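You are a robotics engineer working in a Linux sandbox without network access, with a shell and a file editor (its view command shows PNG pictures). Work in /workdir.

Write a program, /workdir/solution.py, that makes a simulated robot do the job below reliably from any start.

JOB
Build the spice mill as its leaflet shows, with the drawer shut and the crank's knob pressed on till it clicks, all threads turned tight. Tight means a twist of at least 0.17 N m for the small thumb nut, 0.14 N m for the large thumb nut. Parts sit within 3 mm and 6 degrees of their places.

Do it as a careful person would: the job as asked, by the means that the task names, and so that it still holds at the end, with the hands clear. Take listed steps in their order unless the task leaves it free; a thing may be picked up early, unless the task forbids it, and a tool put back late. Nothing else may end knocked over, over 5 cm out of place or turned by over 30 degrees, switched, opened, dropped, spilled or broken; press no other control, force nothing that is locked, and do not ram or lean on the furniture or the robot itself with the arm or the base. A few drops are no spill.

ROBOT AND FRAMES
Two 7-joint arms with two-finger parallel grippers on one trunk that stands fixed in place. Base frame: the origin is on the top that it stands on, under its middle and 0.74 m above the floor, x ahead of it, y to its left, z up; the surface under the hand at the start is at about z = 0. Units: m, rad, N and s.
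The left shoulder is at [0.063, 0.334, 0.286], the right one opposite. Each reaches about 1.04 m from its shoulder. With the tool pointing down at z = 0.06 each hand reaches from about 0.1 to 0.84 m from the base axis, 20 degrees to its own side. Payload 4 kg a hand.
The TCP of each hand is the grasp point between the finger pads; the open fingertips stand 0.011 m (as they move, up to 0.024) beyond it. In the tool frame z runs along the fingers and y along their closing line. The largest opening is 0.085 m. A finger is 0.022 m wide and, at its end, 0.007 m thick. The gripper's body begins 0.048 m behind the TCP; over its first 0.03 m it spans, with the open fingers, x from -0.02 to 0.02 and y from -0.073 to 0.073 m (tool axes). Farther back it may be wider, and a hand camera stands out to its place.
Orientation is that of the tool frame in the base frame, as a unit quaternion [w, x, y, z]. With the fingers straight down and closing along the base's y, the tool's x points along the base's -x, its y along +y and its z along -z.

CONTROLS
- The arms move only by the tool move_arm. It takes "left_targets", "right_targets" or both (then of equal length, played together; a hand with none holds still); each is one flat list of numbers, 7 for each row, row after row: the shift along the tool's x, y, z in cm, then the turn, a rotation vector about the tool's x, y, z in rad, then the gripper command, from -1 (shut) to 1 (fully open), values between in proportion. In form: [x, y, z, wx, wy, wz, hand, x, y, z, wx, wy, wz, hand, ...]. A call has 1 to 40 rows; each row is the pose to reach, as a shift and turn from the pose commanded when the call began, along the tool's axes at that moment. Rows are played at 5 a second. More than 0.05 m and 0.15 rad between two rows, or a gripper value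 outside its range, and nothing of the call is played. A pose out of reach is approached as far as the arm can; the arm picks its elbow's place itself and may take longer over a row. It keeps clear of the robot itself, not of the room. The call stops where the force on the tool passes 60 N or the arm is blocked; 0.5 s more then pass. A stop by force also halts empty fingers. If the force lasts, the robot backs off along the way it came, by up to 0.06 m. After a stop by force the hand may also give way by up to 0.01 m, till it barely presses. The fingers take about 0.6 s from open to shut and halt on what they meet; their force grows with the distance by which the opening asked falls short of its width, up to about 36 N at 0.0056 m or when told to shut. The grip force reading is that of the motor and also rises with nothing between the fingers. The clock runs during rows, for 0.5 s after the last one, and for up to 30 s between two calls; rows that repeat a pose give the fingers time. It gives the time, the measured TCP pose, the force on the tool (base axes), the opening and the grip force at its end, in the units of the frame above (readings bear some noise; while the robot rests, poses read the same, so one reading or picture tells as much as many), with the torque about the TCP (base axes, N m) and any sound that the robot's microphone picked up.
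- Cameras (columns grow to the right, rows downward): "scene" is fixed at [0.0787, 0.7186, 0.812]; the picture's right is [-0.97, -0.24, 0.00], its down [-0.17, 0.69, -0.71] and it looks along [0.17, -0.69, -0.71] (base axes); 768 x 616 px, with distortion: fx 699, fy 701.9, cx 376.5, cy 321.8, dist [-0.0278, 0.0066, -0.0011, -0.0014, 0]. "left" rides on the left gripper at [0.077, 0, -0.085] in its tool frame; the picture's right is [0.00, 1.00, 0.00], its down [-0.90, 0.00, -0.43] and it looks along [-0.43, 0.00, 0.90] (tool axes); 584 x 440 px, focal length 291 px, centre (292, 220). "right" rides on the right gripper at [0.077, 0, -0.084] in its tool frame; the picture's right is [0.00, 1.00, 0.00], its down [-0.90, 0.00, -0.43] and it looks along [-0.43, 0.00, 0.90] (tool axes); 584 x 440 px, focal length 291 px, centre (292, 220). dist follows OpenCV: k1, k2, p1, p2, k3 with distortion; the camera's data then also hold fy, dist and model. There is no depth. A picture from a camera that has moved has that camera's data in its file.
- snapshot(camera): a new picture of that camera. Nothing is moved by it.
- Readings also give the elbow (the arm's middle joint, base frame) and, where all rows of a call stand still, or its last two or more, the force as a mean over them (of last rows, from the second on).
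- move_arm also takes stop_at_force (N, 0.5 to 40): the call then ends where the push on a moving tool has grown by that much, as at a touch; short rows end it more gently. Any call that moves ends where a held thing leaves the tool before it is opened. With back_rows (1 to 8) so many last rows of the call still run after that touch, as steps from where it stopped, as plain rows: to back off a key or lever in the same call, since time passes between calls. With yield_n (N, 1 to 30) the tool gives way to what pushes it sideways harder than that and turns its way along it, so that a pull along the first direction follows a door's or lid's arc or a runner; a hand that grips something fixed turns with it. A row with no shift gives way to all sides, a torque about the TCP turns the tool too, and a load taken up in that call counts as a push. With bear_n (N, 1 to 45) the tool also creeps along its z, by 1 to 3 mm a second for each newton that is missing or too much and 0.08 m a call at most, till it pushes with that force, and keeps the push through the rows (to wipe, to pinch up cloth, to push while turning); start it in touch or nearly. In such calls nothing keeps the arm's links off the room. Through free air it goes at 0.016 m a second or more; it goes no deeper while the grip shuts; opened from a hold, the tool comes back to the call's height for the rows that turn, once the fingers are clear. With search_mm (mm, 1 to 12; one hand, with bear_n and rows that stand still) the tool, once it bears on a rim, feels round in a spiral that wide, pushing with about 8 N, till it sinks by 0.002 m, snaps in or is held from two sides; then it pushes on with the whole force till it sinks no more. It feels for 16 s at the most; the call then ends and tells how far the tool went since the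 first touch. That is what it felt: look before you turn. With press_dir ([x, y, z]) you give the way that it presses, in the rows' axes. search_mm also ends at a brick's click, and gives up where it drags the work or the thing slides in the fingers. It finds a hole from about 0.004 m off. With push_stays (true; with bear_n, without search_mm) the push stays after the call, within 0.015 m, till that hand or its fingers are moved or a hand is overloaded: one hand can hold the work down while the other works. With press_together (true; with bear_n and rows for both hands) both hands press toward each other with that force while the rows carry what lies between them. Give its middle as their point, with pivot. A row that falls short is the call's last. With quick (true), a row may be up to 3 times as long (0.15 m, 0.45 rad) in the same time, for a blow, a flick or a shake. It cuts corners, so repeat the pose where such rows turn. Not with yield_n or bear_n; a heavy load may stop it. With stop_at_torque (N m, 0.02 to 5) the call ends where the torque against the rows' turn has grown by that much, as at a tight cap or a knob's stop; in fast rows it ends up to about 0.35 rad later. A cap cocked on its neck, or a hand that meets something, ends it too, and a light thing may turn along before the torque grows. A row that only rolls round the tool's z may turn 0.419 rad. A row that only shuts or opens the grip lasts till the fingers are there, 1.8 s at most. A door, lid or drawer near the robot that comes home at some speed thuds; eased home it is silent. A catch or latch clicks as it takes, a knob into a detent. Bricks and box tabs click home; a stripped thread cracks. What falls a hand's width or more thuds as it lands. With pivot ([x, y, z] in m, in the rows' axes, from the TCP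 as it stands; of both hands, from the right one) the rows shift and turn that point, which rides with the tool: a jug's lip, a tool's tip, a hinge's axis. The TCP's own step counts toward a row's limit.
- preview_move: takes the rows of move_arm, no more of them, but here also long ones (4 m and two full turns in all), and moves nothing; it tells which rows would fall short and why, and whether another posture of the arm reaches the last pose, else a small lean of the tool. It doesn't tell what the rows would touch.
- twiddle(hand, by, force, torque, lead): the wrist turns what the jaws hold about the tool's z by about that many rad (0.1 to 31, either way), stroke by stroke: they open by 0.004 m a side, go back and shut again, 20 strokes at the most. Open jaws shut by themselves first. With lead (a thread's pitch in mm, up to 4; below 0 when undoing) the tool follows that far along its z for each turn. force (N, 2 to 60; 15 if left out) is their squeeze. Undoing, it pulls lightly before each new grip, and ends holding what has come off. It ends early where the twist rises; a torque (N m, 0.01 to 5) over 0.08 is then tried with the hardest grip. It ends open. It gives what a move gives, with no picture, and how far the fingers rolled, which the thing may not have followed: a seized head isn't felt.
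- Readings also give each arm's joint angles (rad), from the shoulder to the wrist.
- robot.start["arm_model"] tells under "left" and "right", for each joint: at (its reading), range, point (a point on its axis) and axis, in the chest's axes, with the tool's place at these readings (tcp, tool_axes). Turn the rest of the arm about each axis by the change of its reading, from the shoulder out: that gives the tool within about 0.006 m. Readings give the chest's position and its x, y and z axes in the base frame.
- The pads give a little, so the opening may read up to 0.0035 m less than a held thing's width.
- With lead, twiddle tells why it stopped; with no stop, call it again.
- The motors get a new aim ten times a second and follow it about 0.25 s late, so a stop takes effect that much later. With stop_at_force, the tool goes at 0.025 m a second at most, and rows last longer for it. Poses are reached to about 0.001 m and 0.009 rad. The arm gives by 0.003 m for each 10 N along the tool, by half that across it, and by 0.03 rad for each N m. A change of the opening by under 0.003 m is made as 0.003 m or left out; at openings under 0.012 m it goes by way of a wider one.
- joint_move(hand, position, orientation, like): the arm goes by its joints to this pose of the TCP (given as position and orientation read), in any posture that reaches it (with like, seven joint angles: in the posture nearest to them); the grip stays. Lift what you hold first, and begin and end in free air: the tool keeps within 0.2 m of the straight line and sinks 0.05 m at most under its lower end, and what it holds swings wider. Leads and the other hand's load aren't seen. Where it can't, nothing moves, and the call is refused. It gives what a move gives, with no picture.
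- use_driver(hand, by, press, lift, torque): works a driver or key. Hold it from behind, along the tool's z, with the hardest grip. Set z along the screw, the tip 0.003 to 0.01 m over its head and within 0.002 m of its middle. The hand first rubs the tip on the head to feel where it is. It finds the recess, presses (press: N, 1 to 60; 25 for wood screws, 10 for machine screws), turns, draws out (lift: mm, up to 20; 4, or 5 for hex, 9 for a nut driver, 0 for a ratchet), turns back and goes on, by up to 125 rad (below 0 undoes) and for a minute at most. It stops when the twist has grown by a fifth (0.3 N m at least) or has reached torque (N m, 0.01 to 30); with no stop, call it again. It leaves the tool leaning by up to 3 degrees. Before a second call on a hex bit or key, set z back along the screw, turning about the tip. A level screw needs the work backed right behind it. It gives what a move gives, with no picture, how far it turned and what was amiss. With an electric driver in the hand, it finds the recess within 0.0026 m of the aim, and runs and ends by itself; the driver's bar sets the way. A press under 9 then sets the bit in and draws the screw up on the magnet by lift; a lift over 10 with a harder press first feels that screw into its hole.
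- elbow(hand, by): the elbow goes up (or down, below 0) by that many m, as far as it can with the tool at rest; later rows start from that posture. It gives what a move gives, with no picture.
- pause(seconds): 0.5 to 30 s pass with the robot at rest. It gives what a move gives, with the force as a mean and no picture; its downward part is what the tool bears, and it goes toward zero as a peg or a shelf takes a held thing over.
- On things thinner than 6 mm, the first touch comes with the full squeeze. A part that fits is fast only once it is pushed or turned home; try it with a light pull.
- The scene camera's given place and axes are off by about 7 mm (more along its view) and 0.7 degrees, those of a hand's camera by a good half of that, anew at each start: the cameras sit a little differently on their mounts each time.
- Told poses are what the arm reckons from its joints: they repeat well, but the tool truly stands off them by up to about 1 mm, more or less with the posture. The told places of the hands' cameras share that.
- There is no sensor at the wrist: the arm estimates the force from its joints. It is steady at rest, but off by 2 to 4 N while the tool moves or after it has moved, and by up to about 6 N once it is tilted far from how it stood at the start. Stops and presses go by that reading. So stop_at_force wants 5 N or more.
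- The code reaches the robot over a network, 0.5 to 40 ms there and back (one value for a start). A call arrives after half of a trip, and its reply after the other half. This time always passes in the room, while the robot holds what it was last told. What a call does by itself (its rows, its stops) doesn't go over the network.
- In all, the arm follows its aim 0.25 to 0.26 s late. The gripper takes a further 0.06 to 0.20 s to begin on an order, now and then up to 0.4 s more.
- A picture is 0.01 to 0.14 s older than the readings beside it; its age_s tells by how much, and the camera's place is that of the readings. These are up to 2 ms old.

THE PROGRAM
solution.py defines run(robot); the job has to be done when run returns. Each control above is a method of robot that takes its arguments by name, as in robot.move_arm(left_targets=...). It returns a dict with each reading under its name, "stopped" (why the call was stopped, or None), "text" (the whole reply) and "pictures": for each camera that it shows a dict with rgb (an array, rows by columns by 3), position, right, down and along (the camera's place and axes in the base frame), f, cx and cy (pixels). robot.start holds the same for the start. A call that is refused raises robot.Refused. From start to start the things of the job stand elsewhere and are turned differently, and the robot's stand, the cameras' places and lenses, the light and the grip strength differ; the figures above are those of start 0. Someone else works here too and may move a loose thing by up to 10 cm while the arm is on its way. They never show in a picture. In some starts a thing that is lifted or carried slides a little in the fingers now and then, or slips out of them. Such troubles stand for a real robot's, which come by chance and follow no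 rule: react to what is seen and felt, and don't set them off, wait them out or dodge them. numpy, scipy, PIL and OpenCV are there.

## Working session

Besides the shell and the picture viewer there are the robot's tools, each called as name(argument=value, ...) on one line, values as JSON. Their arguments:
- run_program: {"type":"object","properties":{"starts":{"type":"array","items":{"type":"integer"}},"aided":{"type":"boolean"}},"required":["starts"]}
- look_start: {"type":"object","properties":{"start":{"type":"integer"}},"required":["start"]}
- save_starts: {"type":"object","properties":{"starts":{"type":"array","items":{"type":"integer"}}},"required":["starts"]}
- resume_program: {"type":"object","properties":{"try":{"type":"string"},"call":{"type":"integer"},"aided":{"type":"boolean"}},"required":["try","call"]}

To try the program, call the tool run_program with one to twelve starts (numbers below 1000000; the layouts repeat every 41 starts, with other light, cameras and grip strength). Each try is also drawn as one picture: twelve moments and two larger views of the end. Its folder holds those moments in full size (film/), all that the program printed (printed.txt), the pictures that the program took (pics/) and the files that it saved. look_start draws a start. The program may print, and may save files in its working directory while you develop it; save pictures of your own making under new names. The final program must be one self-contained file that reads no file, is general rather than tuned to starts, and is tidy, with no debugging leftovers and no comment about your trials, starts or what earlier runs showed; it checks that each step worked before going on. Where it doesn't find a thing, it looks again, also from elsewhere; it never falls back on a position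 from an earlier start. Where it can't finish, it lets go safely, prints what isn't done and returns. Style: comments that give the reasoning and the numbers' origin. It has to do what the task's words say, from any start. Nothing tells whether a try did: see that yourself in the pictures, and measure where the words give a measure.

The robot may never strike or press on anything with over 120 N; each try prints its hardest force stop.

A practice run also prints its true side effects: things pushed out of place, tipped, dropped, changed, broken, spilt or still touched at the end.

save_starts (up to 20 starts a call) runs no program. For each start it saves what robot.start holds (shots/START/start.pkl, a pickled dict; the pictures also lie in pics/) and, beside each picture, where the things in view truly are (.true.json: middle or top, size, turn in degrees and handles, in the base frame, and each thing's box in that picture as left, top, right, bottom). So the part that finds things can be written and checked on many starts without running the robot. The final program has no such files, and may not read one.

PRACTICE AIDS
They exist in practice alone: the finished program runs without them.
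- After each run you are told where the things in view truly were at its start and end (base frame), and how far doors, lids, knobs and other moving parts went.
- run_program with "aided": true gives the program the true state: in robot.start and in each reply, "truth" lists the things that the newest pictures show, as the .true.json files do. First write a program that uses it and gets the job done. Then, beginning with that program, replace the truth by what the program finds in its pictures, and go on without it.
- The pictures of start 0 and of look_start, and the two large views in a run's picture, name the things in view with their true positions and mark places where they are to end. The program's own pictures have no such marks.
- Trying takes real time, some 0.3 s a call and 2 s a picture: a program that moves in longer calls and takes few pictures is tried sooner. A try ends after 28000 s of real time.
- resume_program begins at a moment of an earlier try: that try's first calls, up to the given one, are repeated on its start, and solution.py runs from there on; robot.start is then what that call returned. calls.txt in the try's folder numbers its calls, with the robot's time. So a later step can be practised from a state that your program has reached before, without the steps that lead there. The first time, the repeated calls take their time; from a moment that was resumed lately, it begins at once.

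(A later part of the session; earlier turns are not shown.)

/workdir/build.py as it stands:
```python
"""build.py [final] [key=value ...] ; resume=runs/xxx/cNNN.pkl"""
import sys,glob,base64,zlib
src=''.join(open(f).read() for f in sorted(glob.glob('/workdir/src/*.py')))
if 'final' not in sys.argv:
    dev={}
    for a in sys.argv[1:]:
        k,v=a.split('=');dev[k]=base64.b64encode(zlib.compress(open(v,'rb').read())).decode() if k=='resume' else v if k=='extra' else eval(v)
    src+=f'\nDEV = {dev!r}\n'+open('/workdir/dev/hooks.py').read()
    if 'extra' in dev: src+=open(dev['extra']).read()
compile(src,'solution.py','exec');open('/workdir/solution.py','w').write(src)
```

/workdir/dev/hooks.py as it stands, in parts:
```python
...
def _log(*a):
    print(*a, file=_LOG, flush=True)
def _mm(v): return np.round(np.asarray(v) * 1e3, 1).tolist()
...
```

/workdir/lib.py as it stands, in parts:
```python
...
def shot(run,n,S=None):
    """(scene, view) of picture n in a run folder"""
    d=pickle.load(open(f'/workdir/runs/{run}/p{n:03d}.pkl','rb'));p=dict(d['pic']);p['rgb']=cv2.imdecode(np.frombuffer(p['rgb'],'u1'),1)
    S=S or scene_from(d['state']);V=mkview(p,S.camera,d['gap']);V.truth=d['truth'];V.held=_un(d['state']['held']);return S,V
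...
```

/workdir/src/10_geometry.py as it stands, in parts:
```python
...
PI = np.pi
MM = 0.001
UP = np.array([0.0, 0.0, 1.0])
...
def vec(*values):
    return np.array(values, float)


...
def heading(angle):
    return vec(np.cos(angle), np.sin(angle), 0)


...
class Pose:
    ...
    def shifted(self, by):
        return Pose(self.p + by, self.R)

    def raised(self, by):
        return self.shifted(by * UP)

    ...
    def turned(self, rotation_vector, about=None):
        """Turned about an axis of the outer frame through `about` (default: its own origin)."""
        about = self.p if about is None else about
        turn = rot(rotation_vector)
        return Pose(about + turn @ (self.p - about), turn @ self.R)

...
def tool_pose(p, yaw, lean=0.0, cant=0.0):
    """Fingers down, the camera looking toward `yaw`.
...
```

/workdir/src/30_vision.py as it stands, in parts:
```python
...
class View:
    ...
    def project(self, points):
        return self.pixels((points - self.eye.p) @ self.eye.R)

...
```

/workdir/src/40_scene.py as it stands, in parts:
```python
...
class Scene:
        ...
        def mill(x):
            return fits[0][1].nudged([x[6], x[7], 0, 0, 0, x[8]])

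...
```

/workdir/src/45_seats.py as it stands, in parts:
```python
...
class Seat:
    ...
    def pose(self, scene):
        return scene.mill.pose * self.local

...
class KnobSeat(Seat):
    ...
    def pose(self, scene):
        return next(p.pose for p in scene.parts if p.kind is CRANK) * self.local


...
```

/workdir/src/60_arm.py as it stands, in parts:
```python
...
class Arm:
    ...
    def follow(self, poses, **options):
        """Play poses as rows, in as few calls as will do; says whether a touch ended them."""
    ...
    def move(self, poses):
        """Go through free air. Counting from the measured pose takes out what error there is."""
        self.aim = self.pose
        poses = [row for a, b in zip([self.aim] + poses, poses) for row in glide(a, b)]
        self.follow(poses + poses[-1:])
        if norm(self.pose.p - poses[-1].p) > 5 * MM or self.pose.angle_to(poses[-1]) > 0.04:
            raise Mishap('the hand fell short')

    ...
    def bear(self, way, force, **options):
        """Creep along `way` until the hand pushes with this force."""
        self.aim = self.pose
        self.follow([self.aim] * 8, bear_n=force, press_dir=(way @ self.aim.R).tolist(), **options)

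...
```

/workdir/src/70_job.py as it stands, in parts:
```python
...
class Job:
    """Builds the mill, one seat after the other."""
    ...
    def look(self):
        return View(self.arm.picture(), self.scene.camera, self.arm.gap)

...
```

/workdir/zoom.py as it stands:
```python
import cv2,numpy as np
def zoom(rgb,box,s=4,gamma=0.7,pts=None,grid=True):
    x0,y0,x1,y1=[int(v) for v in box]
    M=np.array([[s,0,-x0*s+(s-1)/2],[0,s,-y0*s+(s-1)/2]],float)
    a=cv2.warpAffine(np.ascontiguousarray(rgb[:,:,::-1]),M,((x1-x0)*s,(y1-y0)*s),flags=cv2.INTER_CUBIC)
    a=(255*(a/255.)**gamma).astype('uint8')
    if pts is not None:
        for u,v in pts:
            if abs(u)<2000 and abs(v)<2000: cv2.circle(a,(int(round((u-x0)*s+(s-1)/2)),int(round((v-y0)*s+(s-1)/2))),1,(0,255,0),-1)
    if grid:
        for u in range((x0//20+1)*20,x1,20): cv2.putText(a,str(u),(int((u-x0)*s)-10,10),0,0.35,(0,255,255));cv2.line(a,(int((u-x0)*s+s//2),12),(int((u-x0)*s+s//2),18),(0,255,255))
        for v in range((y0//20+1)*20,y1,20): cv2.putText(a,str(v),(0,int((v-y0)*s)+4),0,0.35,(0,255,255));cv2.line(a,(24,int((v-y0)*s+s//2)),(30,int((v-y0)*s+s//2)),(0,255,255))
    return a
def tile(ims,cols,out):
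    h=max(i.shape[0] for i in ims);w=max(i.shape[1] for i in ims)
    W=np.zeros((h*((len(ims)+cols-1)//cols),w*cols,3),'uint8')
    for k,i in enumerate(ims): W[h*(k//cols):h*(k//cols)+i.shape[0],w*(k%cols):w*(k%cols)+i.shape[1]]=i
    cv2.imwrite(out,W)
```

```bash
cd /workdir && cat src/30_vision.py; cat lib.py; cat L LL
```

```text
# ---------------------------------------------------------------- pictures

class Camera:
    """How the hand camera truly sits: its told place, corrected by `fix` (shift, turn)."""

    TOLD = Pose(vec(78.0, 1.8, -84.6) * MM, rot_y(-0.4445) @ rot_z(PI / 2))

    def __init__(self):
        self.fix = np.zeros(6)
        self.slack = 15     # px by which the fingers may show off their place; less once calibrated
        self.table = None   # the bare table's tint in this light; colours are judged against it


def tint(rgb):
    """Log ratios red to green and green to blue, which shade hardly changes, and log brightness."""
    level = np.log(rgb + 6)
    return np.dstack([level[..., 0] - level[..., 1], level[..., 1] - level[..., 2], level.mean(2)])


# Hue (degrees), its tolerance and the least saturation of each finish, in the plane of the two
# ratios with the table at zero. Measured on the parts; steel and black have no hue.
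HUES = {'red': (12, 12, 0.6), 'walnut': (36, 16, 0.15), 'copper': (42, 13, 0.3),
        'wood': (57, 10, 0.25), 'brass': (78, 17, 0.45), 'green': (140, 40, 0.08)}


def disc(radius):
    return cv2.getStructuringElement(cv2.MORPH_ELLIPSE, (2 * radius + 1,) * 2)


def look_up(image, pixels):
    """Interpolated values of an image at an array of (column, row); zero outside it."""
    shape = pixels.shape[:-1] + image.shape[2:]
    if not pixels.size:
        return np.zeros(shape, image.dtype)
    grid = np.ascontiguousarray(pixels, 'f4').reshape(-1, pixels.shape[-2], 2)
    return cv2.remap(image, grid, None, cv2.INTER_LINEAR).reshape(shape)


class Outline:
    """Sample points on a shape's visible edges: in its frame, in the picture, and their normals."""

    def __init__(self, points, pixels, normals, finishes, share=1.0):
        self.points, self.pixels, self.normals = points, pixels, normals
        self.finishes, self.share = finishes, share

    def only(self, keep):
        return Outline(self.points[keep], self.pixels[keep], self.normals[keep],
                       self.finishes[keep], keep.mean() if keep.size else 0.0)


class View:
    """One picture of the hand camera."""

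    def __init__(self, picture, camera, gap):
        self.camera, self.gap = camera, gap
        self.f, self.centre = picture['f'], vec(picture['cx'], picture['cy']) - 0.5
        u, _, v = np.linalg.svd(np.array([picture[k] for k in ('right', 'down', 'along')]).T)
        self.told = Pose(picture['position'], u @ v)
        self.tool = self.told * Camera.TOLD.inverse()
        self.smooth = cv2.GaussianBlur(picture['rgb'].astype('f4'), (0, 0), 0.7)
        self.refresh()

    def refresh(self):
        """Take over the camera's present correction, and mask what the fingers cover."""
        self.eye = self.told * Pose().nudged(self.camera.fix)
        self.open = np.ones(self.smooth.shape[:2], np.uint8)
        self.open[:2] = self.open[-2:] = self.open[:, :2] = self.open[:, -2:] = 0
        fingers = [self.tool(piece) for piece in gripper(self.gap).pieces]
        self.open = self.without(fingers, self.camera.slack)

    def without(self, bodies, slack):
        """The open part of the picture, less these convex bodies and `slack` px round them."""
        covered = np.zeros_like(self.open)
        for points in bodies:
            seen = (points - self.eye.p) @ self.eye.R
            if seen[:, 2].max() > 0.01:
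                hull = cv2.convexHull(self.pixels(seen).round().astype('i4'))
                cv2.fillConvexPoly(covered, hull, 1)
        return self.open * (1 - cv2.dilate(covered, disc(slack)))

    def pixels(self, seen):
        return seen[..., :2] / np.maximum(seen[..., 2:], 0.01) * self.f + self.centre

    def project(self, points):
        return self.pixels((points - self.eye.p) @ self.eye.R)

    def faces(self, point, radius):
        """Whether any of a ball can be in the picture."""
        seen = (point - self.eye.p) @ self.eye.R
        return (np.abs(seen[:2]) < seen[2] * self.centre / self.f + 1.4 * radius).all()

    def edges(self, shape, pose, eye=None, most=500):
        """The edges that `shape` would show at `pose` if nothing else were in the way."""
        seen = (eye or self.eye).inverse() * pose
        loops = [solid.points[cv2.convexHull(self.pixels(seen(solid.points)).astype('f4'),
                                             returnPoints=False)[:, 0]]
                 for solid in shape.solids] + shape.rims
        finishes = [solid.finish for solid in shape.solids] + [''] * len(shape.rims)
        finishes = np.repeat(finishes, [len(loop) for loop in loops])
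        starts, ends = np.vstack(loops), np.vstack([np.roll(loop, -1, 0) for loop in loops])
        along = self.pixels(seen(ends)) - self.pixels(seen(starts))
        lengths = norm(along) + 1e-9
        total = np.cumsum(lengths)
        marks = np.arange(0, total[-1], max(2.0, total[-1] / most))
        i = np.searchsorted(total, marks)
        points = ends[i] + (starts[i] - ends[i]) * ((total[i] - marks) / lengths[i])[:, None]
        own = np.ones(len(i), bool)
        for solid in shape.solids:
            own &= ~solid.hides(seen.inverse().p, points, -0.25 * MM)
        outward = along[i][:, ::-1] * (1, -1) / lengths[i, None]
        return Outline(points, self.pixels(seen(points)), outward, finishes[i]).only(own)

    def outline(self, shape, pose, screens=(), eye=None, outer=False):
        """Those edges, less what the fingers or the things in `screens` hide.

        With `outer`, only the silhouette of the whole: it is the one edge that a wide search
        can't mix up with its neighbours.
        """
        eye = eye or self.eye
        edges = self.edges(shape, pose, eye)
        keep = (look_up(self.open, edges.pixels) > 0) | (shape is PAD_SIDES)
        if outer:
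            beside = np.c_[(edges.pixels + 2 * edges.normals - self.centre) / self.f, keep * 0 + 1]
            into = pose.inverse() * eye
            for solid in shape.solids:
                keep &= ~solid.hides(into.p, into(beside), 0)
        for other in screens:
            if in_line(eye.p, pose(shape.middle), shape.radius, other):
                into = other.pose.inverse()
                points = (into * pose)(edges.points)
                for solid in other.shape.solids:
                    keep[keep] = ~solid.hides(into(eye.p), points[keep], 0.8 * MM)
        return edges.only(keep)

    @cached_property
    def grain(self):
        """Edge directions as a doubled-angle field: length 1 on a clear edge, 0 on a plain face."""
        level = np.log(self.smooth + 30)
        dx, dy = (cv2.Sobel(level, -1, *order) / 8 for order in ((1, 0), (0, 1)))
        power = (dx * dx + dy * dy).sum(2)
        faint = max(6 * np.median(power), 0.03 ** 2)
        field = np.dstack([(dx * dx - dy * dy).sum(2), 2 * (dx * dy).sum(2)])
        return field / (power + faint)[..., None].astype('f4')

    @cached_property
    def soft_grain(self):
        return cv2.GaussianBlur(self.grain, (0, 0), 1.5)

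    @cached_property
    def colours(self):
        """For each finish, where the picture could show it; and where it shows bare table."""
        a, b, level = np.moveaxis(tint(self.smooth) - self.camera.table, -1, 0)
        hue, saturation = np.degrees(np.arctan2(b, a)), np.hypot(a, b)
        maps = {name: (np.abs(hue - middle) < tolerance) & (saturation > least)
                for name, (middle, tolerance, least) in HUES.items()}
        maps['steel'] = saturation < 0.2
        maps['black'] = (saturation < 0.2) & (level < -0.2)
        maps['paper'] = (saturation < 0.3) & (level > 0)
        # Bare table is grey and smooth over a large area; a steel face is grey and smooth too, but
        # its edge cuts it off from the rest.
        plain = (saturation < 0.2) & (level > -1.1) & (norm(self.soft_grain) < 0.3)
        plain = cv2.morphologyEx(plain.astype('u1'), cv2.MORPH_OPEN, disc(2))
        _, labels, sizes, _ = cv2.connectedComponentsWithStats(plain, connectivity=4)
        maps['table'] = (plain > 0) & (sizes[labels, cv2.CC_STAT_AREA] > 2500)
        return {name: where.astype('f4') for name, where in maps.items()}

    def agreement(self, outline, pixels, mask, grain):
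        """How well an outline, drawn at `pixels` (any number of times), fits edges and colours.

        Gives the fit, from 0 to 1, and the share of the outline that lies in `mask`.
        """
        nx, ny = outline.normals.T
        shown = look_up(mask, pixels).astype('f4')
        field = look_up(grain, pixels)
        aligned = (shown * field[..., 0]) @ (nx * nx - ny * ny) + (shown * field[..., 1]) @ (2 * nx * ny)
        inside = pixels - (2.5 * outline.normals).astype('f4')
        coloured = sum((shown * look_up(self.colours[finish], inside)) @ (outline.finishes == finish)
                       for finish in set(outline.finishes) - {''})
        edge = aligned / (shown.sum(-1) + 1)
        colour = (coloured + 1) / (shown @ (outline.finishes != '') + 2)
        return np.maximum(edge, 0) * np.minimum(0.3 + colour, 1), shown.mean(-1)

    def edge_offsets(self, outline, reach):
        """Along each normal, how far off the best edge within `reach` px is, and how strong."""
        steps = spread(reach + 1, 0.5)
        across = outline.pixels[:, None] + outline.normals[:, None] * steps[:, None]
        profile = look_up(self.smooth, across)
        slope, steps = norm(profile[:, 2:] - profile[:, :-2]), steps[2:-2]
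        before, here, after = slope[:, :-2], slope[:, 1:-1], slope[:, 2:]
        merit = here * (here >= before) * (here >= after) * np.exp(-0.5 * (steps / reach) ** 2)
        best = np.arange(len(merit)), merit.argmax(1)
        a, b, c = before[best], here[best], after[best]
        between = np.clip(0.25 * (a - c) / np.minimum(a - 2 * b + c, -1e-6), -0.5, 0.5)
        return steps[best[1]] + between, merit[best]


def in_line(eye, middle, radius, other):
    """Whether `other` can overlap a ball, as seen from the eye."""
    a, b = middle - eye, other.middle - eye
    return norm(a / norm(a) - b / norm(b)) < 1.1 * (radius / norm(a) + other.shape.radius / norm(b))


class Thing:
    """A shape somewhere in the base frame."""

    def __init__(self, shape, pose):
        self.shape, self.pose = shape, pose

    @property
    def middle(self):
        return self.pose(self.shape.middle)

    @property
    def bodies(self):
        return [self.pose(solid.points) for solid in self.shape.solids]


def adjust(sights, doubt, reaches):
    """Move models onto the edges in pictures (Gauss-Newton, with outliers weighted down).

    A sight is (view, shape, screens, used, place); place(x) gives the camera's pose and the
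    shape's, and depends on the numbers x[used]. `doubt` is how far each number may be from zero.
    `reaches` are the search widths, in px, of the rounds.
    """
    x = np.zeros(len(doubt))
    for reach in reaches:
        stiffness, pull = np.diag(1 / doubt ** 2), -x / doubt ** 2
        for view, shape, screens, used, place in sights:
            eye, pose = place(x)
            outline = view.outline(shape, pose, screens, eye, outer=reach > 3 or shape is MILL)
            if len(outline.points) < 8:
                continue
            offsets, strength = view.edge_offsets(outline, reach)
            slopes = []
            for k in used:
                eye, pose = place(x + 1e-5 * (np.arange(len(x)) == k))
                moved = view.pixels((eye.inverse() * pose)(outline.points)) - outline.pixels
                slopes.append((moved * outline.normals).sum(1) / 1e-5)
            # A slope of 12 grey levels a pixel counts as a full edge, good to 0.7 px.
            weight = (np.minimum(strength / 12, 1) / 0.7) ** 2 / (1 + (offsets / (0.3 * reach)) ** 2)
            slopes = np.array(slopes)
            stiffness[np.ix_(used, used)] += (slopes * weight) @ slopes.T
            pull[used] += (slopes * weight) @ offsets
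        x = x + np.linalg.solve(stiffness, pull)
    return x



def freedoms(shifts=(), turns=()):
    """Ways in which a fit may move a thing; the length of each is how far it is expected to."""
    return np.array([np.r_[way, 0, 0, 0] for way in shifts] + [np.r_[0, 0, 0, way] for way in turns])


ON_TABLE = freedoms([(5 * MM, 0, 0), (0, 5 * MM, 0)], [(0, 0, 0.15)])


def fit(shape, pose, views, screens, free=ON_TABLE, reaches=(4, 3, 2, 1.5)):
    """The pose near `pose` at which the shape lies best on the edges in these pictures."""
    middle = pose(shape.middle)

    def placer(view):
        return lambda x: (view.eye, pose.nudged(x @ free, middle))

    sights = [(view, shape, screens, range(len(free)), placer(view))
              for view in views if view.faces(middle, shape.radius)]
    return pose.nudged(adjust(sights, np.ones(len(free)), reaches) @ free, middle)


def match(shape, pose, views, screens):
    """How well the pictures show the shape at `pose` (0 to 1), and how many times over they should."""
    total, shown = 0.0, 0.0
    for view in views:
        if view.faces(pose(shape.middle), shape.radius):
            outline = view.outline(shape, pose, screens)
            if len(outline.points) >= 8:
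                quality, _ = view.agreement(outline, outline.pixels, view.open, view.grain)
                total, shown = total + quality * outline.share, shown + outline.share
    return total / (shown + 0.05), shown


def scan(shape, pose, shifts, views, masks):
    """A quick, soft `match` of the shape at many small shifts from `pose`."""
    total, shown = np.zeros(len(shifts)), np.zeros(len(shifts))
    for view, mask in zip(views, masks):
        if view.faces(pose(shape.middle), shape.radius + norm(shifts).max()):
            edges = view.edges(shape, pose, most=100)
            seen = ((view.eye.inverse() * pose)(edges.points).T.astype('f4')[:, None]
                    + (shifts @ view.eye.R).T.astype('f4')[:, :, None])
            pixels = np.dstack([seen[k] / np.maximum(seen[2], 0.01) * view.f + float(view.centre[k])
                                for k in (0, 1)])
            quality, share = view.agreement(edges, pixels, mask, view.soft_grain)
            total, shown = total + quality * share, shown + share
    return total / (shown + 0.4)


def level_shifts(reach, step):
    return np.array([(x, y, 0) for x in spread(reach, step) for y in spread(reach, step)])


SPOT = 20 * MM      # each of the `spots` stands for the places this far round it


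def spots(finish, height, size, zone, views, masks, most):
    """Places in `zone` (x range, y range) that show a patch of this finish, at this height."""
    step = 4 * MM
    cells = np.stack(np.meshgrid(*(np.arange(*ends, step) for ends in zone), [height]), -1)[:, :, 0]
    total, shown = np.zeros(cells.shape[:2]), np.zeros(cells.shape[:2])
    for view, mask in zip(views, masks):
        pixels = view.project(cells)
        total += look_up(view.colours[finish] * (1 - view.colours['table']) * mask, pixels)
        shown += look_up(mask, pixels)
    # What stands out from its surroundings counts: a wide area of the same colour is no part.
    near, far = (cv2.GaussianBlur(total / (shown + 0.2), (0, 0), width / step)
                 for width in (0.6 * size, size + 12 * MM))
    evidence, found = near - far, []
    while len(found) < most and evidence.max() > 0.05:
        found.append(cells[np.unravel_index(evidence.argmax(), evidence.shape)])
        evidence[np.abs(cells - found[-1]).max(-1) < SPOT] = 0
    return [spot * (1, 1, 0) for spot in found]


def best_fits(shape, starts, shifts, views, masks, screens, most=5, reaches=(5, 3, 2, 1.5)):
    """Scan round each group of poses, fit the best few closely: (quality, pose), best first."""
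    leads = []
    for group in starts:
        scores = np.array([scan(shape, pose, shifts, views, masks) for pose in group])
        for _ in range(min(2, len(group))):     # a part may pass for itself turned end for end
            i, j = np.unravel_index(scores.argmax(), scores.shape)
            leads.append((scores[i, j], group[i].shifted(shifts[j])))
            scores[[group[i].angle_to(pose) < 1.2 for pose in group]] = -1
    fits = []
    for score, pose in sorted(leads, key=lambda lead: -lead[0]):
        if len(fits) < most and score > 0.04 and not any(
                norm(pose.p - other.p) < 5 * MM and pose.angle_to(other) < 0.3 for _, other in fits):
            pose = fit(shape, pose, views, screens, reaches=reaches)
            quality, shown = match(shape, pose, views, screens)
            fits.append((quality * min(1, shown / 0.6), pose))
    return sorted(fits, key=lambda found: -found[0])
import glob,pickle,json,time,sys
for f in sorted(glob.glob('/workdir/src/*.py')): exec(compile(open(f).read(),f,'exec'))
from zoom import zoom,tile
np.set_printoptions(suppress=True,linewidth=220,precision=3)
def pics(d,pat='[sm][0-9]'): return {f.split('/')[-1][:-4]:pickle.load(open(f,'rb')) for f in sorted(glob.glob(f'{d}/{pat}.pkl'))}
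TN={'mill drawer':DRAWER,'lower burr':LOWER_BURR,'copper bush':BUSH,'upper burr':UPPER_BURR,'green burr ring':RING,'hopper':HOPPER,'pillar':PILLAR,'red fibre washer':WASHER,'hopper lid':LID,'crank':CRANK,'steel collar':COLLAR,'small thumb nut':SMALL_NUT,'large thumb nut':LARGE_NUT,'crank knob':KNOB}
def truth(start):
    out=[]
    for f in glob.glob(f'/workdir/shots/{start%41}/pics/*.true.json'):
        for t in json.load(open(f))['things']:
            if t['name'] in TN and not any(u['name']==t['name'] and u['centre']==t['centre'] for u in out): out.append(t)
    res=[]
    for t in out:
        k=TN[t['name']];yaw=np.radians(t['yaw'])+(PI/2 if k is DRAWER else 0)
        R=rot_z(yaw)
        if k is KNOB: R=R@rot_y(PI/2)
        p=vec(*t['centre'])-R@k.middle
        if k is not KNOB: p[2]=0
        res.append(Thing(k,Pose(p,R)))
    return res
def draw(view,things,screens=(),s=2,box=None,gamma=.7):
    pts=[view.outline(t.shape,t.pose,[u for u in screens if u is not t]).pixels for t in things]
    pts=np.vstack(pts)
    if box is None: box=(0,0,584,440)
    if box=='auto': box=(*(pts.min(0)-12),*(pts.max(0)+12))
    if s is None: s=max(1,int(420/max(box[2]-box[0],box[3]-box[1])))
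    rgb=view.rgb.copy();rgb[view.open==0]=rgb[view.open==0]*0.7+(0,0,40)
    return zoom(rgb,box,s,gamma,pts,grid=False)
def mkview(p,cam,gap=None):
    V=View(p,cam,p.get('gap',0.085) if gap is None else gap);V.rgb=p['rgb'];return V
CAL=pickle.load(open('/workdir/cal.pkl','rb'))
def tabletint(V):
    G=level_shifts(.2,.01)*(1,1.5,0)+(.3,-.1,0);px=V.project(G);px=px[look_up(V.open,px)>0]
    return np.median(look_up(tint(V.smooth),px),0)
def setup(s,pat='s[0-9]'):
    c=CAL[s];cam=Camera();cam.fix=c[:6];cam.slack=2
    Vs=[mkview(p,cam,0.085) for p in pics(f'/workdir/runs/005_start{s}',pat).values()];cam.table=tabletint(Vs[0])
    return cam,Vs,Thing(MILL,Pose((c[6],c[7],0),rot_z(c[8])))
def compare(S,s):
    T=truth(s);out=[]
    for p in S.parts:
        c=[t for t in T if t.shape is p.kind]
        if p.pose is None: out.append(f'{p.kind.name} MISSING q={getattr(p,"quality",0):.2f}');continue
        if not c: out.append(f'{p.kind.name}:{getattr(p,"quality",0):.2f} ?');continue
        t=min(c,key=lambda t:norm(t.middle-p.middle));e=norm((t.middle-p.middle)[:2])*1e3
        tu=p.kind.turns or (1 if p.kind is KNOB else 0);ye=np.degrees(wrap(t.pose.yaw-p.pose.yaw,2*PI/tu)) if tu else 0
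        out.append(f'{p.kind.name[:9]}:{getattr(p,"quality",0):.2f}'+(f' **{e:.1f}mm {ye:.0f}deg' if e>1.6 or abs(ye)>3 else ''))
    return ' | '.join(out)
def load(s,pat='s[0-6]'):
    S=Scene();c,m,l,S.counter=pickle.load(open(f'/workdir/v/room{s}.pkl','rb'));S.camera.__dict__.update(c)
    S.mill=Thing(MILL,Pose(m['p'],m['R']));S.leaflet=Thing(LEAFLET,Pose(l['p'],l['R']))
    return S,[mkview(p,S.camera,0.085) for p in pics(f'/workdir/runs/005_start{s}',pat).values()]
def _un(d): return None if d is None else Pose(d[0],np.array(d[1]))
def scene_from(d):
    S=Scene();S.camera.__dict__.update({k:np.array(v) if isinstance(v,list) else v for k,v in d['camera'].items()})
    S.mill=d['mill'] and Thing(MILL,_un(d['mill']));S.leaflet=d['leaflet'] and Thing(LEAFLET,_un(d['leaflet']));S.counter=d['counter']
    for p,e in zip(S.parts,d['parts']): p.pose,p.state,p.fell=_un(e['pose']),e['state'],e['fell']
    S.strays=[np.array(s) for s in d['strays']];S.d=d;return S
def shot(run,n,S=None):
    """(scene, view) of picture n in a run folder"""
    d=pickle.load(open(f'/workdir/runs/{run}/p{n:03d}.pkl','rb'));p=dict(d['pic']);p['rgb']=cv2.imdecode(np.frombuffer(p['rgb'],'u1'),1)
    S=S or scene_from(d['state']);V=mkview(p,S.camera,d['gap']);V.truth=d['truth'];V.held=_un(d['state']['held']);return S,V
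def part_of(S,name,i=0): return [p for p in S.parts if p.kind.name.startswith(name)][i]
def save(name,im):
    from PIL import Image
    (im if hasattr(im,'save') else Image.fromarray(np.asarray(im).astype('u1'))).save('/workdir/v/'+name)
#!/bin/bash
# L run [from-pattern] : brief log (no calls)
grep -v '^  [0-9]* t\|PIC$' /workdir/runs/$1/log.txt | sed -n "/${2:-====}/,\$p" | cut -c1-${3:-170}
grep -h 'TOUCH\|stopped\|REFUSED' /dev/null
#!/bin/bash
# LL run from to : compact call log
sed -n "/$2/,/$3/p" /workdir/runs/$1/log.txt | sed "s/ move_arm//; s/{'stop_at_force': \([0-9]*\)}/S\1/; s/ q\[[^]]*\]//; s/{'hand': 'right', 'like'[^}]*}//; s/, /,/g; s/TOUCH stopped in row/TOUCH/" | cut -c1-${4:-170}
```

```bash
cd /workdir && ./LL 019_start7 '==== 1 place' '==== 4 place' 200; echo; ./LL 019_start5 '==== 1 place' '==== 4 place' 200 | grep -v 'joint_move' | grep 'MOVE\|let_go\|along\|take_aim\|TOUCH\|====' ; ls runs/019_start7 | head -100 | tr '\n' ' '
```

```text
==== 1 place lower burr call 51 t 164
  52 t167.0  [308.0,-289.4,290.4] yaw -2.845 lean -0.002 n14 err [0.7,0.9,0.4] 0.003 F[0.0,-0.1,-1.1] g60.8  
MOVE lower burr seat cost 1.23 hold 45.0 from [277.8,-420.0,25.5] yaw 1.309 lean -0.650 to [392.4,-315.3,91.8] yaw 1.292 lean -0.650
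  53 t172.6 joint_move  [280.2,-420.5,289.9] yaw 1.310 lean -0.004 F[1.2,2.0,-0.1] g60.8  
  54 t175.8  [277.8,-420.4,85.6] yaw 1.310 lean -0.645 n13 err [-0.0,-0.4,0.1] 0.006 F[-1.9,0.3,2.5] g57.6  
  55 PIC
refit lower burr q 0.83 moved [-0.2,-0.6,0.0] 0.008 
  56 t176.8  [277.9,-420.5,85.4] yaw 1.310 lean -0.650 n2 err [0.3,0.1,-0.1] 0.004 F[-1.0,0.3,2.7] g57.6  
  57 t180.4 S10 [277.9,-420.5,25.9] yaw 1.310 lean -0.650 n15 err [0.3,0.1,0.4] 0.004 F[-0.9,0.5,2.1] g57.6  
  58 t182.2  [277.9,-420.4,25.9] yaw 1.312 lean -0.652 n1 err [0.3,0.2,0.4] 0.003 F[-0.9,1.2,2.9] g44.0  
  59 t183.2  [277.9,-420.4,45.7] yaw 1.311 lean -0.653 n2 err [0.3,0.2,0.2] 0.004 F[-0.2,0.2,-1.2] g44.0  
  60 t186.3  [392.0,-315.3,290.0] yaw 1.291 lean -0.650 n13 err [-0.4,-0.0,0.0] 0.001 F[-0.8,-0.2,-0.7] g44.0  
  61 t187.5  [392.5,-314.8,240.1] yaw 1.291 lean -0.650 n3 err [-0.0,0.2,-0.5] 0.004 F[-0.9,-0.7,-1.4] g44.0  
  62 PIC
take_aim shift [0.6,-0.0,-0.8] slid [-0.4,-0.3,-1.2] turn [-0.014,0.004,-0.002] 
  63 t196.2 S7 [393.0,-315.7,107.3] yaw 1.292 lean -0.663 n40 err [-0.4,-0.4,-0.5] 0.003 F[-2.6,1.4,1.0] g43.6  
  64 t198.6 S7 [393.1,-315.7,91.7] yaw 1.292 lean -0.663 n9 err [-0.3,-0.4,0.6] 0.003 F[-2.5,1.0,4.1] g43.6  
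let_go [0.4,-0.4,65.1] yaw -0.002 up [0.0,0.002,1.0]
  65 t200.3  [393.2,-315.7,91.7] yaw 1.292 lean -0.663 n1 err [-0.2,-0.4,0.6] 0.003 F[0.3,0.1,2.6] g57.2  
  66 t201.3  [393.5,-316.2,110.4] yaw 1.291 lean -0.661 n2 err [0.1,-0.9,-0.7] 0.006 F[-1.6,-0.3,1.1] g57.2  
  67 t202.2  [393.4,-314.4,140.9] yaw 1.298 lean -0.666 n2 err [0.0,0.9,-0.2] 0.004 F[-1.0,0.6,1.4] g57.2  
  68 PIC
along_seat lower burr q 0.26 off [0.5,-0.3,-1.0] yaw 0.000 
  69 t205.3  [394.4,-315.2,290.7] yaw 1.294 lean 0.002 n12 err [1.0,-0.8,0.7] 0.006 F[-0.6,-1.0,-0.1] g57.2  
HUNT lower burr [395.1,-307.6,65.1] yaw -0.005 up [0.0,0.002,1.0]
  70 t206.5  [394.3,-315.2,290.7] yaw 1.294 lean 0.002 n1 err [0.9,-0.8,0.7] 0.006 F[-0.7,-1.1,-0.1] g85.2  
  71 t207.8 joint_move  [373.1,-384.8,300.3] yaw 1.294 lean 0.000 F[0.7,-0.8,-0.6] g85.2  
  72 PIC
  73 t208.7  [373.2,-384.0,299.9] yaw 1.294 lean 0.002 n1 err [0.1,0.8,-0.4] 0.002 F[0.7,-1.0,-0.8] g85.2  
  74 t213.4 joint_move  [472.1,-329.7,300.0] yaw 2.861 lean -0.004 F[-0.8,-1.2,-1.3] g85.2  
  75 PIC
search lower burr floor 0.000 q 0.00 None 
search lower burr floor 0.066 q 0.31 [405.7,-244.3,88.5] yaw -0.261 up [0.966,-0.258,0.0] 
along_seat lower burr q 0.62 off [0.2,-0.4,-1.3] yaw 0.000 
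  76 t217.6  [450.0,-329.3,290.3] yaw 2.861 lean 0.006 n4 err [-0.0,0.4,0.3] 0.006 F[-0.2,0.7,-1.6] g85.2  
==== 2 place copper bush call 76 t 218
MOVE copper bush seat cost 1.18 hold 18.0 from [387.1,-483.0,28.3] yaw -2.094 lean 0.450 to [392.0,-311.6,108.6] yaw -2.131 lean 0.450
  77 t223.8 joint_move  [386.4,-482.8,290.1] yaw -2.097 lean 0.003 F[1.3,0.2,0.5] g85.2  
  78 t226.8  [387.5,-483.8,87.9] yaw -2.087 lean 0.445 n12 err [0.4,-0.8,-0.4] 0.009 F[1.3,0.6,1.9] g29.6  
  79 PIC
refit copper bush q 0.84 moved [0.4,-0.0,0.0] 0.018 
  80 t227.8  [387.5,-483.7,88.2] yaw -2.097 lean 0.445 n2 err [0.0,-0.7,-0.1] 0.006 F[0.6,0.6,1.7] g29.6  
  81 t231.4 S10 [388.0,-482.6,28.7] yaw -2.096 lean 0.454 n15 err [0.5,0.4,0.4] 0.006 F[-0.3,-0.2,0.8] g29.6  
  82 t232.5  [387.9,-482.6,28.7] yaw -2.096 lean 0.454 n1 err [0.4,0.4,0.4] 0.006 F[-0.3,-0.2,0.9] g17.6  
  83 t233.5  [387.6,-482.3,48.6] yaw -2.097 lean 0.455 n2 err [0.1,0.7,0.3] 0.006 F[-0.8,1.1,-2.0] g17.6  
  84 t236.8  [393.2,-312.1,289.4] yaw -2.130 lean 0.451 n14 err [1.2,-0.5,-0.6] 0.002 F[-0.1,-0.2,-0.1] g17.6  
  85 t238.0  [391.8,-311.4,243.7] yaw -2.130 lean 0.451 n3 err [-0.4,-0.3,0.3] 0.007 F[-0.6,0.5,1.1] g17.6  
  86 PIC
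take_aim shift [0.7,0.0,-0.6] slid [-0.7,-0.9,-2.8] turn [-0.027,0.023,0.003] 
  87 t246.7 S7 [392.6,-311.7,115.8] yaw -2.139 lean 0.478 n40 err [-0.1,-0.2,0.2] 0.010 F[-0.9,-0.8,2.3] g17.6  
  88 t248.4 S7 [392.6,-311.6,110.1] yaw -2.139 lean 0.478 n6 err [-0.1,-0.1,0.5] 0.010 F[-1.2,-1.0,2.2] g17.6  
let_go [0.5,-0.3,79.2] yaw -0.006 up [0.007,0.005,1.0]
  89 t249.4  [392.5,-311.7,110.0] yaw -2.139 lean 0.485 n1 err [-0.2,-0.2,0.4] 0.006 F[-1.3,-1.0,1.4] g29.6  
  90 t250.3  [392.5,-311.9,129.9] yaw -2.139 lean 0.485 n2 err [-0.2,-0.4,0.3] 0.006 F[1.1,-0.4,-1.4] g29.6  
  91 t251.3  [392.5,-311.1,159.7] yaw -2.131 lean 0.485 n2 err [-0.2,0.4,0.1] 0.004 F[0.8,0.6,1.1] g29.6  
  92 PIC
along_seat copper bush q 0.67 off [0.8,-0.1,-2.6] yaw 0.000 
  93 t254.0  [393.3,-311.4,290.2] yaw -2.129 lean 0.002 n10 err [0.8,-0.3,0.2] 0.002 F[0.1,-0.2,-0.2] g29.6  
==== 3 place upper burr call 93 t 254
MOVE upper burr seat cost 0.06 hold 14.0 from [619.4,-578.5,111.0] yaw 1.253 lean 0.000 to [394.8,-307.2,192.0] yaw 1.568 lean 0.000
  94 t261.4 joint_move  [450.0,-568.3,289.9] yaw 1.257 lean 0.001 F[-0.7,1.8,0.5] g29.6  
  95 t264.1  [619.8,-579.3,171.8] yaw 1.250 lean 0.000 n11 err [0.4,-0.8,0.8] 0.008 F[0.3,0.2,0.1] g25.6  
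  96 PIC
refit upper burr q 0.65 moved [0.6,-1.3,0.0] 0.033 
  97 t265.2  [620.2,-580.2,171.1] yaw 1.223 lean -0.004 n2 err [0.1,-0.4,0.1] 0.005 F[-0.2,0.3,1.2] g25.6  
  98 t268.7 S10 [620.3,-580.0,111.0] yaw 1.223 lean -0.006 n15 err [0.2,-0.2,-0.0] 0.006 F[0.9,-2.2,0.8] g25.6  
  99 t269.9  [620.2,-579.9,111.1] yaw 1.223 lean -0.004 n1 err [0.1,-0.1,0.1] 0.005 F[0.4,-1.9,0.8] g14.0  
  100 t270.8  [619.7,-579.9,131.7] yaw 1.223 lean -0.004 n2 err [-0.4,-0.1,0.7] 0.005 F[0.1,-1.9,-5.9] g14.0  
  101 t275.2  [396.2,-305.6,360.5] yaw 1.568 lean 0.004 n19 err [1.4,1.6,-0.5] 0.005 F[-1.0,-0.5,-3.9] g14.0  
  102 t276.1  [394.9,-307.7,325.6] yaw 1.568 lean -0.003 n2 err [0.2,-0.5,-0.2] 0.005 F[1.0,-0.2,-2.6] g14.0  
  103 PIC
take_aim shift [0.2,-0.2,-0.1] slid [-0.1,-0.2,-1.3] turn [-0.006,0.0,-0.005] 
  104 t284.8 S7 [395.0,-308.0,217.1] yaw 1.568 lean -0.003 n40 err [-0.1,-0.3,0.2] 0.009 F[1.1,-1.4,-4.5] g14.0  
  105 t287.3 S7 [395.5,-308.3,198.7] yaw 1.568 lean -0.003 n13 err [0.4,-0.6,6.5] 0.009 F[0.9,0.6,-3.3] g14.0  TOUCH 10 
  106 t297.9 {'bear_n': 9,'press_dir': [0.0,-0.01,1.0],'search_mm': 2} [394.3,-308.3,197.4] yaw 1.574 lean -0.007 n8 err [-1.2,0.0,-1.3] 0.017 F[1.2,-0.1,-2.0] g14.0  stopped in row 8 (right hand): it
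let_go [0.5,-0.6,85.1] yaw 1.570 up [-0.01,-0.001,1.0]
  107 t298.9  [394.3,-308.3,197.4] yaw 1.574 lean -0.007 n1 err [0.0,0.0,0.0] 0.003 F[0.1,-0.1,0.3] g25.6  
  108 t299.8  [393.9,-308.3,217.6] yaw 1.574 lean -0.007 n2 err [-0.4,0.0,0.2] 0.003 F[-0.2,-2.3,-1.5] g25.6  
  109 t300.8  [394.9,-308.2,247.3] yaw 1.576 lean -0.007 n2 err [0.6,0.1,-0.1] 0.004 F[0.9,-1.5,-1.4] g25.6  
  110 PIC
along_seat upper burr q 0.58 off [-0.3,0.2,2.7] yaw 0.011 
  111 t302.5  [394.7,-308.6,290.3] yaw 1.574 lean -0.003 n5 err [-0.2,-0.4,0.3] 0.007 F[0.2,0.4,-1.5] g25.6  
==== 4 place pillar call 111 t 302

==== 1 place lower burr call 83 t 210
MOVE lower burr seat cost 1.24 hold 45.0 from [164.9,-188.1,25.5] yaw 2.880 lean -0.650 to [353.2,-58.9,91.8] yaw 2.912 lean -0.650
take_aim shift [-0.4,-0.1,-0.7] slid [-0.4,0.0,-0.7] turn [-0.002,-0.002,0.003] 
let_go [-0.9,-0.1,65.2] yaw 0.004 up [0.001,-0.002,1.0]
along_seat lower burr q 0.51 off [-0.2,-0.2,-0.7] yaw 0.000 
==== 2 place copper bush call 101 t 255
MOVE copper bush seat cost 1.18 hold 18.0 from [431.6,-170.8,28.3] yaw -0.785 lean 0.450 to [348.7,-60.7,108.6] yaw -0.788 lean 0.450
take_aim shift [-0.3,-0.0,0.2] slid [0.2,-0.3,-2.4] turn [-0.035,-0.026,0.006] 
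let_go [-0.3,0.1,79.1] yaw -0.004 up [-0.002,0.001,1.0]
along_seat copper bush q 0.75 off [-0.4,0.4,-0.9] yaw 0.000 
==== 3 place upper burr call 118 t 294
MOVE upper burr seat cost 0.10 hold 14.0 from [528.1,-317.7,111.0] yaw -2.443 lean 0.000 to [345.0,-57.0,192.0] yaw 3.140 lean 0.000
take_aim shift [-0.0,0.1,-0.9] slid [-1.0,-0.4,-1.1] turn [-0.003,0.006,0.01] 
let_go [-0.8,-0.3,80.1] yaw 0.003 up [0.004,0.003,1.0]
along_seat upper burr q 0.62 off [-0.4,0.0,-0.8] yaw -0.021 
==== 4 place pillar call 135 t 327
c024.pkl c042.pkl c051.pkl c076.pkl c093.pkl c111.pkl c127.pkl c143.pkl c160.pkl c177.pkl c193.pkl c209.pkl calls.txt film film.png log.txt p003.pkl p006.pkl p009.pkl p012.pkl p015.pkl p018.pkl p021.pkl p024.pkl p028.pkl p035.pkl p042.pkl p051.pkl p055.pkl p062.pkl p068.pkl p072.pkl p075.pkl p079.pkl p086.pkl p092.pkl p096.pkl p103.pkl p110.pkl p114.pkl p121.pkl p126.pkl p130.pkl p137.pkl p142.pkl p146.pkl p153.pkl p159.pkl p163.pkl p170.pkl p176.pkl p180.pkl p187.pkl p192.pkl p196.pkl p203.pkl p208.pkl p212.pkl p219.pkl p227.pkl p231.pkl p240.pkl p243.pkl p246.pkl p255.pkl p258.pkl p261.pkl p270.pkl p273.pkl p276.pkl p285.pkl p288.pkl p291.pkl p300.pkl p303.pkl p306.pkl p315.pkl p318.pkl p321.pkl p330.pkl p333.pkl p336.pkl p345.pkl p348.pkl p351.pkl p360.pkl p363.pkl p366.pkl p375.pkl p378.pkl p381.pkl pics printed.txt solution.py 
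```

View /workdir/start0/pics/000_scene.png

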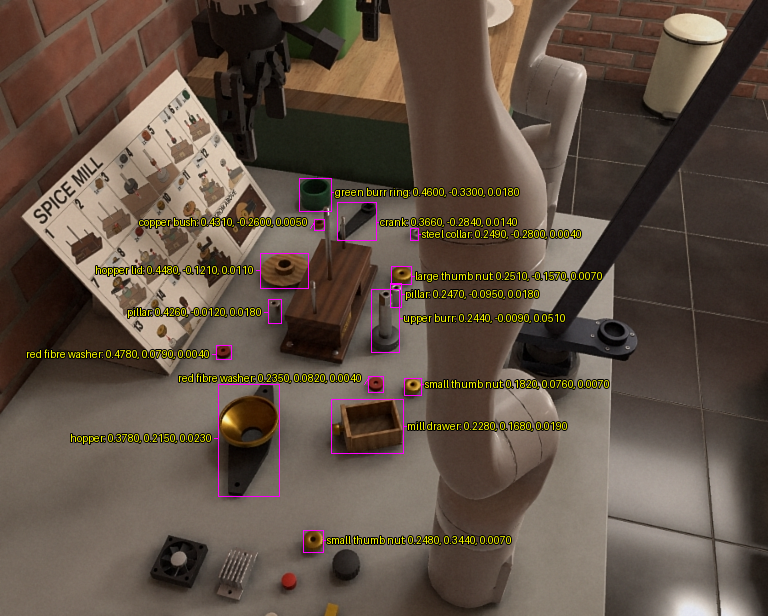

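```bash
cd /workdir && export OMP_NUM_THREADS=1 OPENBLAS_NUM_THREADS=1 && cat > t29.py <<'E'
exec(open('lib.py').read())
ims=[]
for run,ns in (('019_start7',(92,110,121,126)),('019_start5',(117,134,145,150))):
  for n in ns:
    try: S,V=shot(run,n)
    except Exception as e: print(run,n,e);continue
    c=V.project(S.mill.pose(vec(0,0,.085))[None])[0]
    ims.append(zoom(V.rgb,(c[0]-60,c[1]-60,c[0]+60,c[1]+60),4,.6,None,grid=False))
tile(ims,4,'v/a.png')
E
python t29.py; ls runs/019_start5/*.pkl | tr '\n' ' ' | sed 's#runs/019_start5/##g'; cat runs/019_start7/printed.txt; cat zoom.py
```

```text
c024.pkl c074.pkl c083.pkl c101.pkl c118.pkl c135.pkl c151.pkl c167.pkl c184.pkl c201.pkl c217.pkl c233.pkl p003.pkl p006.pkl p009.pkl p012.pkl p015.pkl p018.pkl p021.pkl p024.pkl p028.pkl p039.pkl p043.pkl p051.pkl p074.pkl p083.pkl p087.pkl p094.pkl p100.pkl p104.pkl p111.pkl p117.pkl p121.pkl p128.pkl p134.pkl p138.pkl p145.pkl p150.pkl p154.pkl p161.pkl p166.pkl p170.pkl p177.pkl p183.pkl p187.pkl p194.pkl p200.pkl p204.pkl p211.pkl p216.pkl p220.pkl p227.pkl p232.pkl p236.pkl p243.pkl p252.pkl p256.pkl p265.pkl p268.pkl p271.pkl p280.pkl p283.pkl p286.pkl p295.pkl p298.pkl p301.pkl p311.pkl p314.pkl p317.pkl p326.pkl p329.pkl p332.pkl p342.pkl p345.pkl p348.pkl p357.pkl p360.pkl p363.pkl p373.pkl p376.pkl p379.pkl p388.pkl p391.pkl p394.pkl p403.pkl p406.pkl p409.pkl Stopped: the small thumb nut did not go on: stopped in row 2 (right hand): the held thing left the tool; the commanded pose is now the measured one
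Not done: small thumb nut, small thumb nut, lid, crank, collar, large thumb nut, knob
t 832 mishaps 11 hunts 11 aside 0
import cv2,numpy as np
def zoom(rgb,box,s=4,gamma=0.7,pts=None,grid=True):
    x0,y0,x1,y1=[int(v) for v in box]
    M=np.array([[s,0,-x0*s+(s-1)/2],[0,s,-y0*s+(s-1)/2]],float)
    a=cv2.warpAffine(np.ascontiguousarray(rgb[:,:,::-1]),M,((x1-x0)*s,(y1-y0)*s),flags=cv2.INTER_CUBIC)
    a=(255*(a/255.)**gamma).astype('uint8')
    if pts is not None:
        for u,v in pts:
            if abs(u)<2000 and abs(v)<2000: cv2.circle(a,(int(round((u-x0)*s+(s-1)/2)),int(round((v-y0)*s+(s-1)/2))),1,(0,255,0),-1)
    if grid:
        for u in range((x0//20+1)*20,x1,20): cv2.putText(a,str(u),(int((u-x0)*s)-10,10),0,0.35,(0,255,255));cv2.line(a,(int((u-x0)*s+s//2),12),(int((u-x0)*s+s//2),18),(0,255,255))
        for v in range((y0//20+1)*20,y1,20): cv2.putText(a,str(v),(0,int((v-y0)*s)+4),0,0.35,(0,255,255));cv2.line(a,(24,int((v-y0)*s+s//2)),(30,int((v-y0)*s+s//2)),(0,255,255))
    return a
def tile(ims,cols,out):
    h=max(i.shape[0] for i in ims);w=max(i.shape[1] for i in ims)
    W=np.zeros((h*((len(ims)+cols-1)//cols),w*cols,3),'uint8')
    for k,i in enumerate(ims): W[h*(k//cols):h*(k//cols)+i.shape[0],w*(k%cols):w*(k%cols)+i.shape[1]]=i
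    cv2.imwrite(out,W)
```

View /workdir/v/a.png

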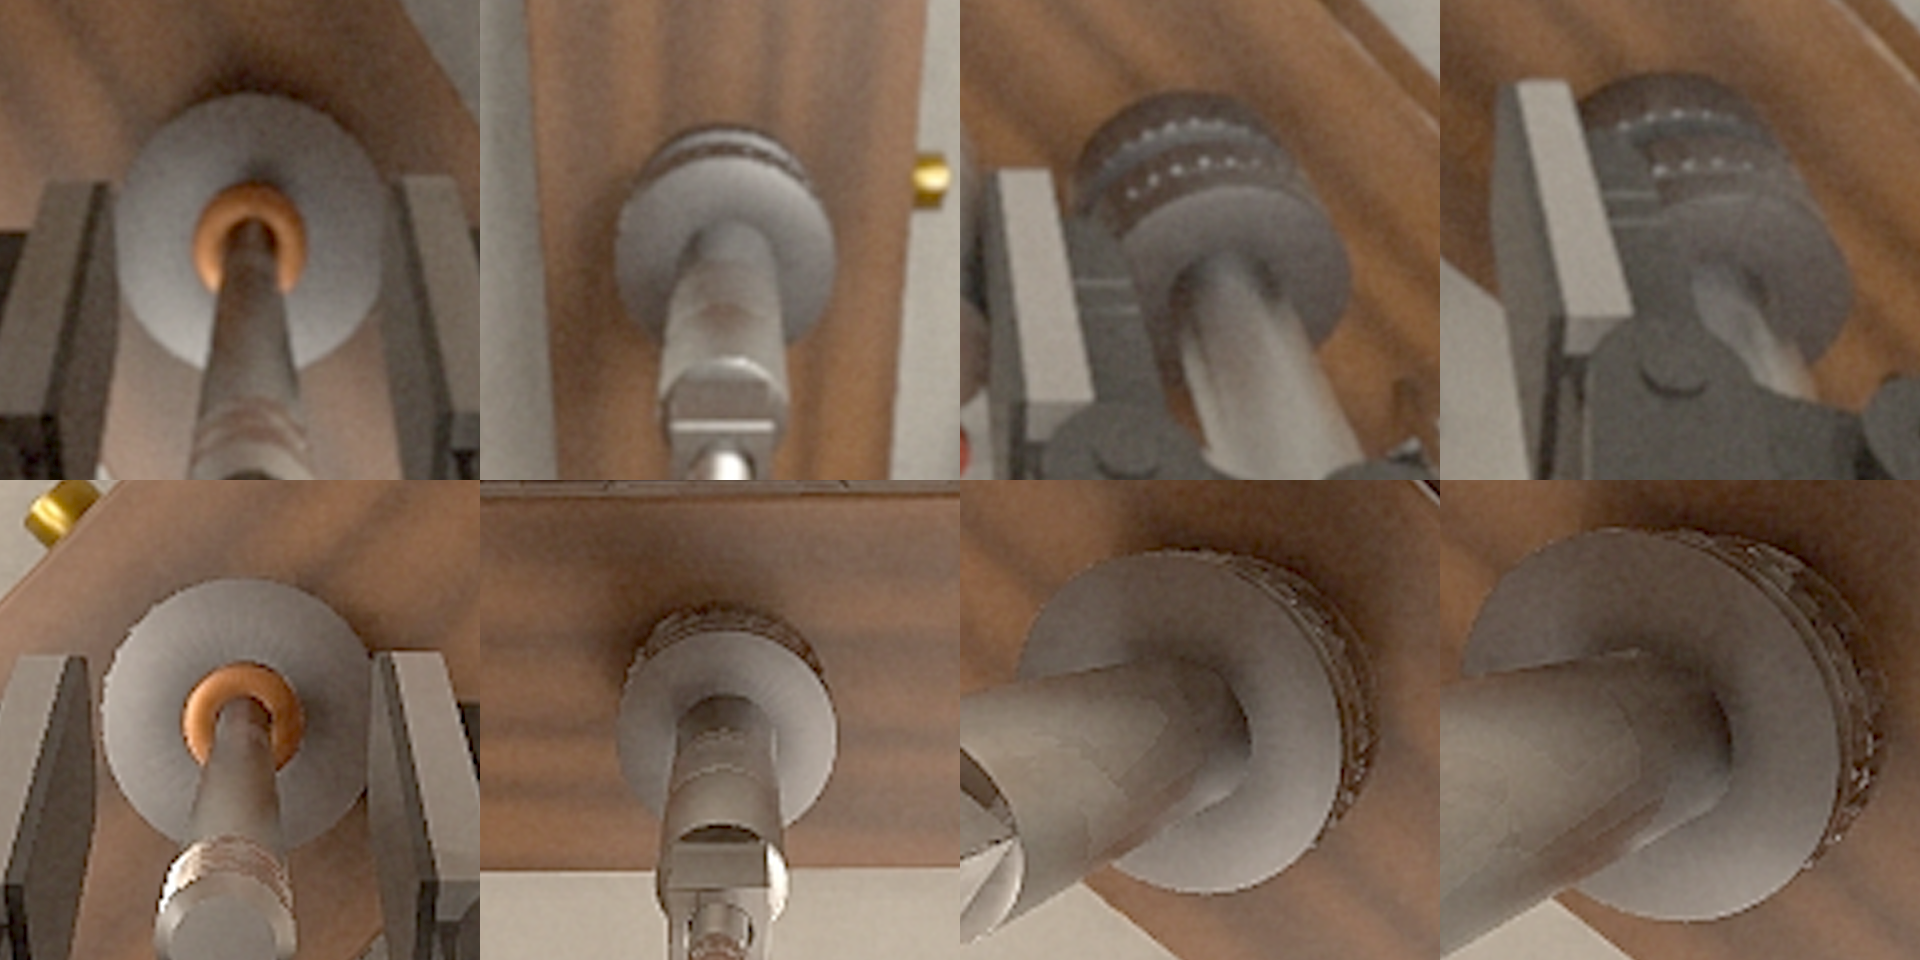

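```bash
cd /workdir && ls runs/ | tail -5; head -3 runs/020*/log.txt | cut -c1-250; grep -n . runs/020*/calls.txt | sed -n '100,110p' | cut -c1-200
cat > dev/x2.py <<'E'

def run(robot):
    J = Job(robot); arm = J.arm; arm.opening = 0; S = J.scene
    base = tool_pose((.3950, -.3078, .1923), 1.568)
    def down(t):
        arm.move([t.raised(.012)]); arm.aim = arm.pose
        arm.follow([t.raised(h * MM) for h in np.arange(11, -1.5, -1)], stop_at_force=7)
        _log('DOWN', round(t.yaw, 2), _mm(arm.pose.p - base.p))
    def stir(r, tilt, force, twist=0, turns=2):
        a0 = tool_pose(arm.pose.p, arm.pose.yaw); arm.aim = arm.pose
        poses = [a0.turned(np.cross(heading(t), UP) * tilt + twist * np.sin(t / 2) * UP).shifted(r * heading(t)) for t in np.arange(1, 8 * turns + 1) * PI / 4] + [a0]
        arm.follow(poses, bear_n=force)
    down(base)
    for turn in (0.15, 0.3, 0.5, 0.8, -0.3, -0.8, -1.57):
        down(base.turned(turn * UP))
    down(base)
    stir(0, 0, 7, twist=0.3); _log('twisted', _mm(arm.pose.p - base.p))
    down(base)
    for f in (7, 14, 22, 32):
        arm.bear(-UP, f); _log('BEAR', f, _mm(arm.pose.p - base.p))
    down(base)
    arm.move([base.raised(0.1)]); J.look()
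    arm.move([tool_pose(base.raised(0.1).p, base.yaw, -0.0)]); 
E
python build.py extra=dev/x2.py
```

```text
018_start5
018_start7
019_start5
019_start7
020_start7
  94 t301.9 move_arm {'bear_n': 7} [394.7, -308.5, 197.1] yaw 1.562 lean 0.003 n17 err [0.5, 0.0, -0.2] 0.009 F[-0.2, -1.7, 2.4] g14.0 q[-0.1, 0.2, -0.2, 2.0, 0.1, 0.9, -1.7]   || right joints allow a turn about the tool's z of: [1.396, -6.109]
stirred [394.7, -308.5, 197.1]
  95 t302.8 move_arm  [394.5, -308.0, 220.0] yaw 1.571 lean -0.001 n2 err [-0.5, -0.2, -2.3] 0.003 F[2.2, -1.5, -3.9] g14.0 q[-0.1, 0.2, -0.2, 2.0, 0.0, 1.0, -1.7]  
100:100 270.8 s move_arm
101:101 275.2 s move_arm
102:102 276.1 s move_arm
103:103 276.2 s snapshot
104:104 284.8 s move_arm
105:105 287.3 s move_arm
106:106 297.9 s move_arm
107:107 301.9 s move_arm
108:108 302.8 s move_arm
109:109 303.8 s move_arm
110:110 310.1 s move_arm
```

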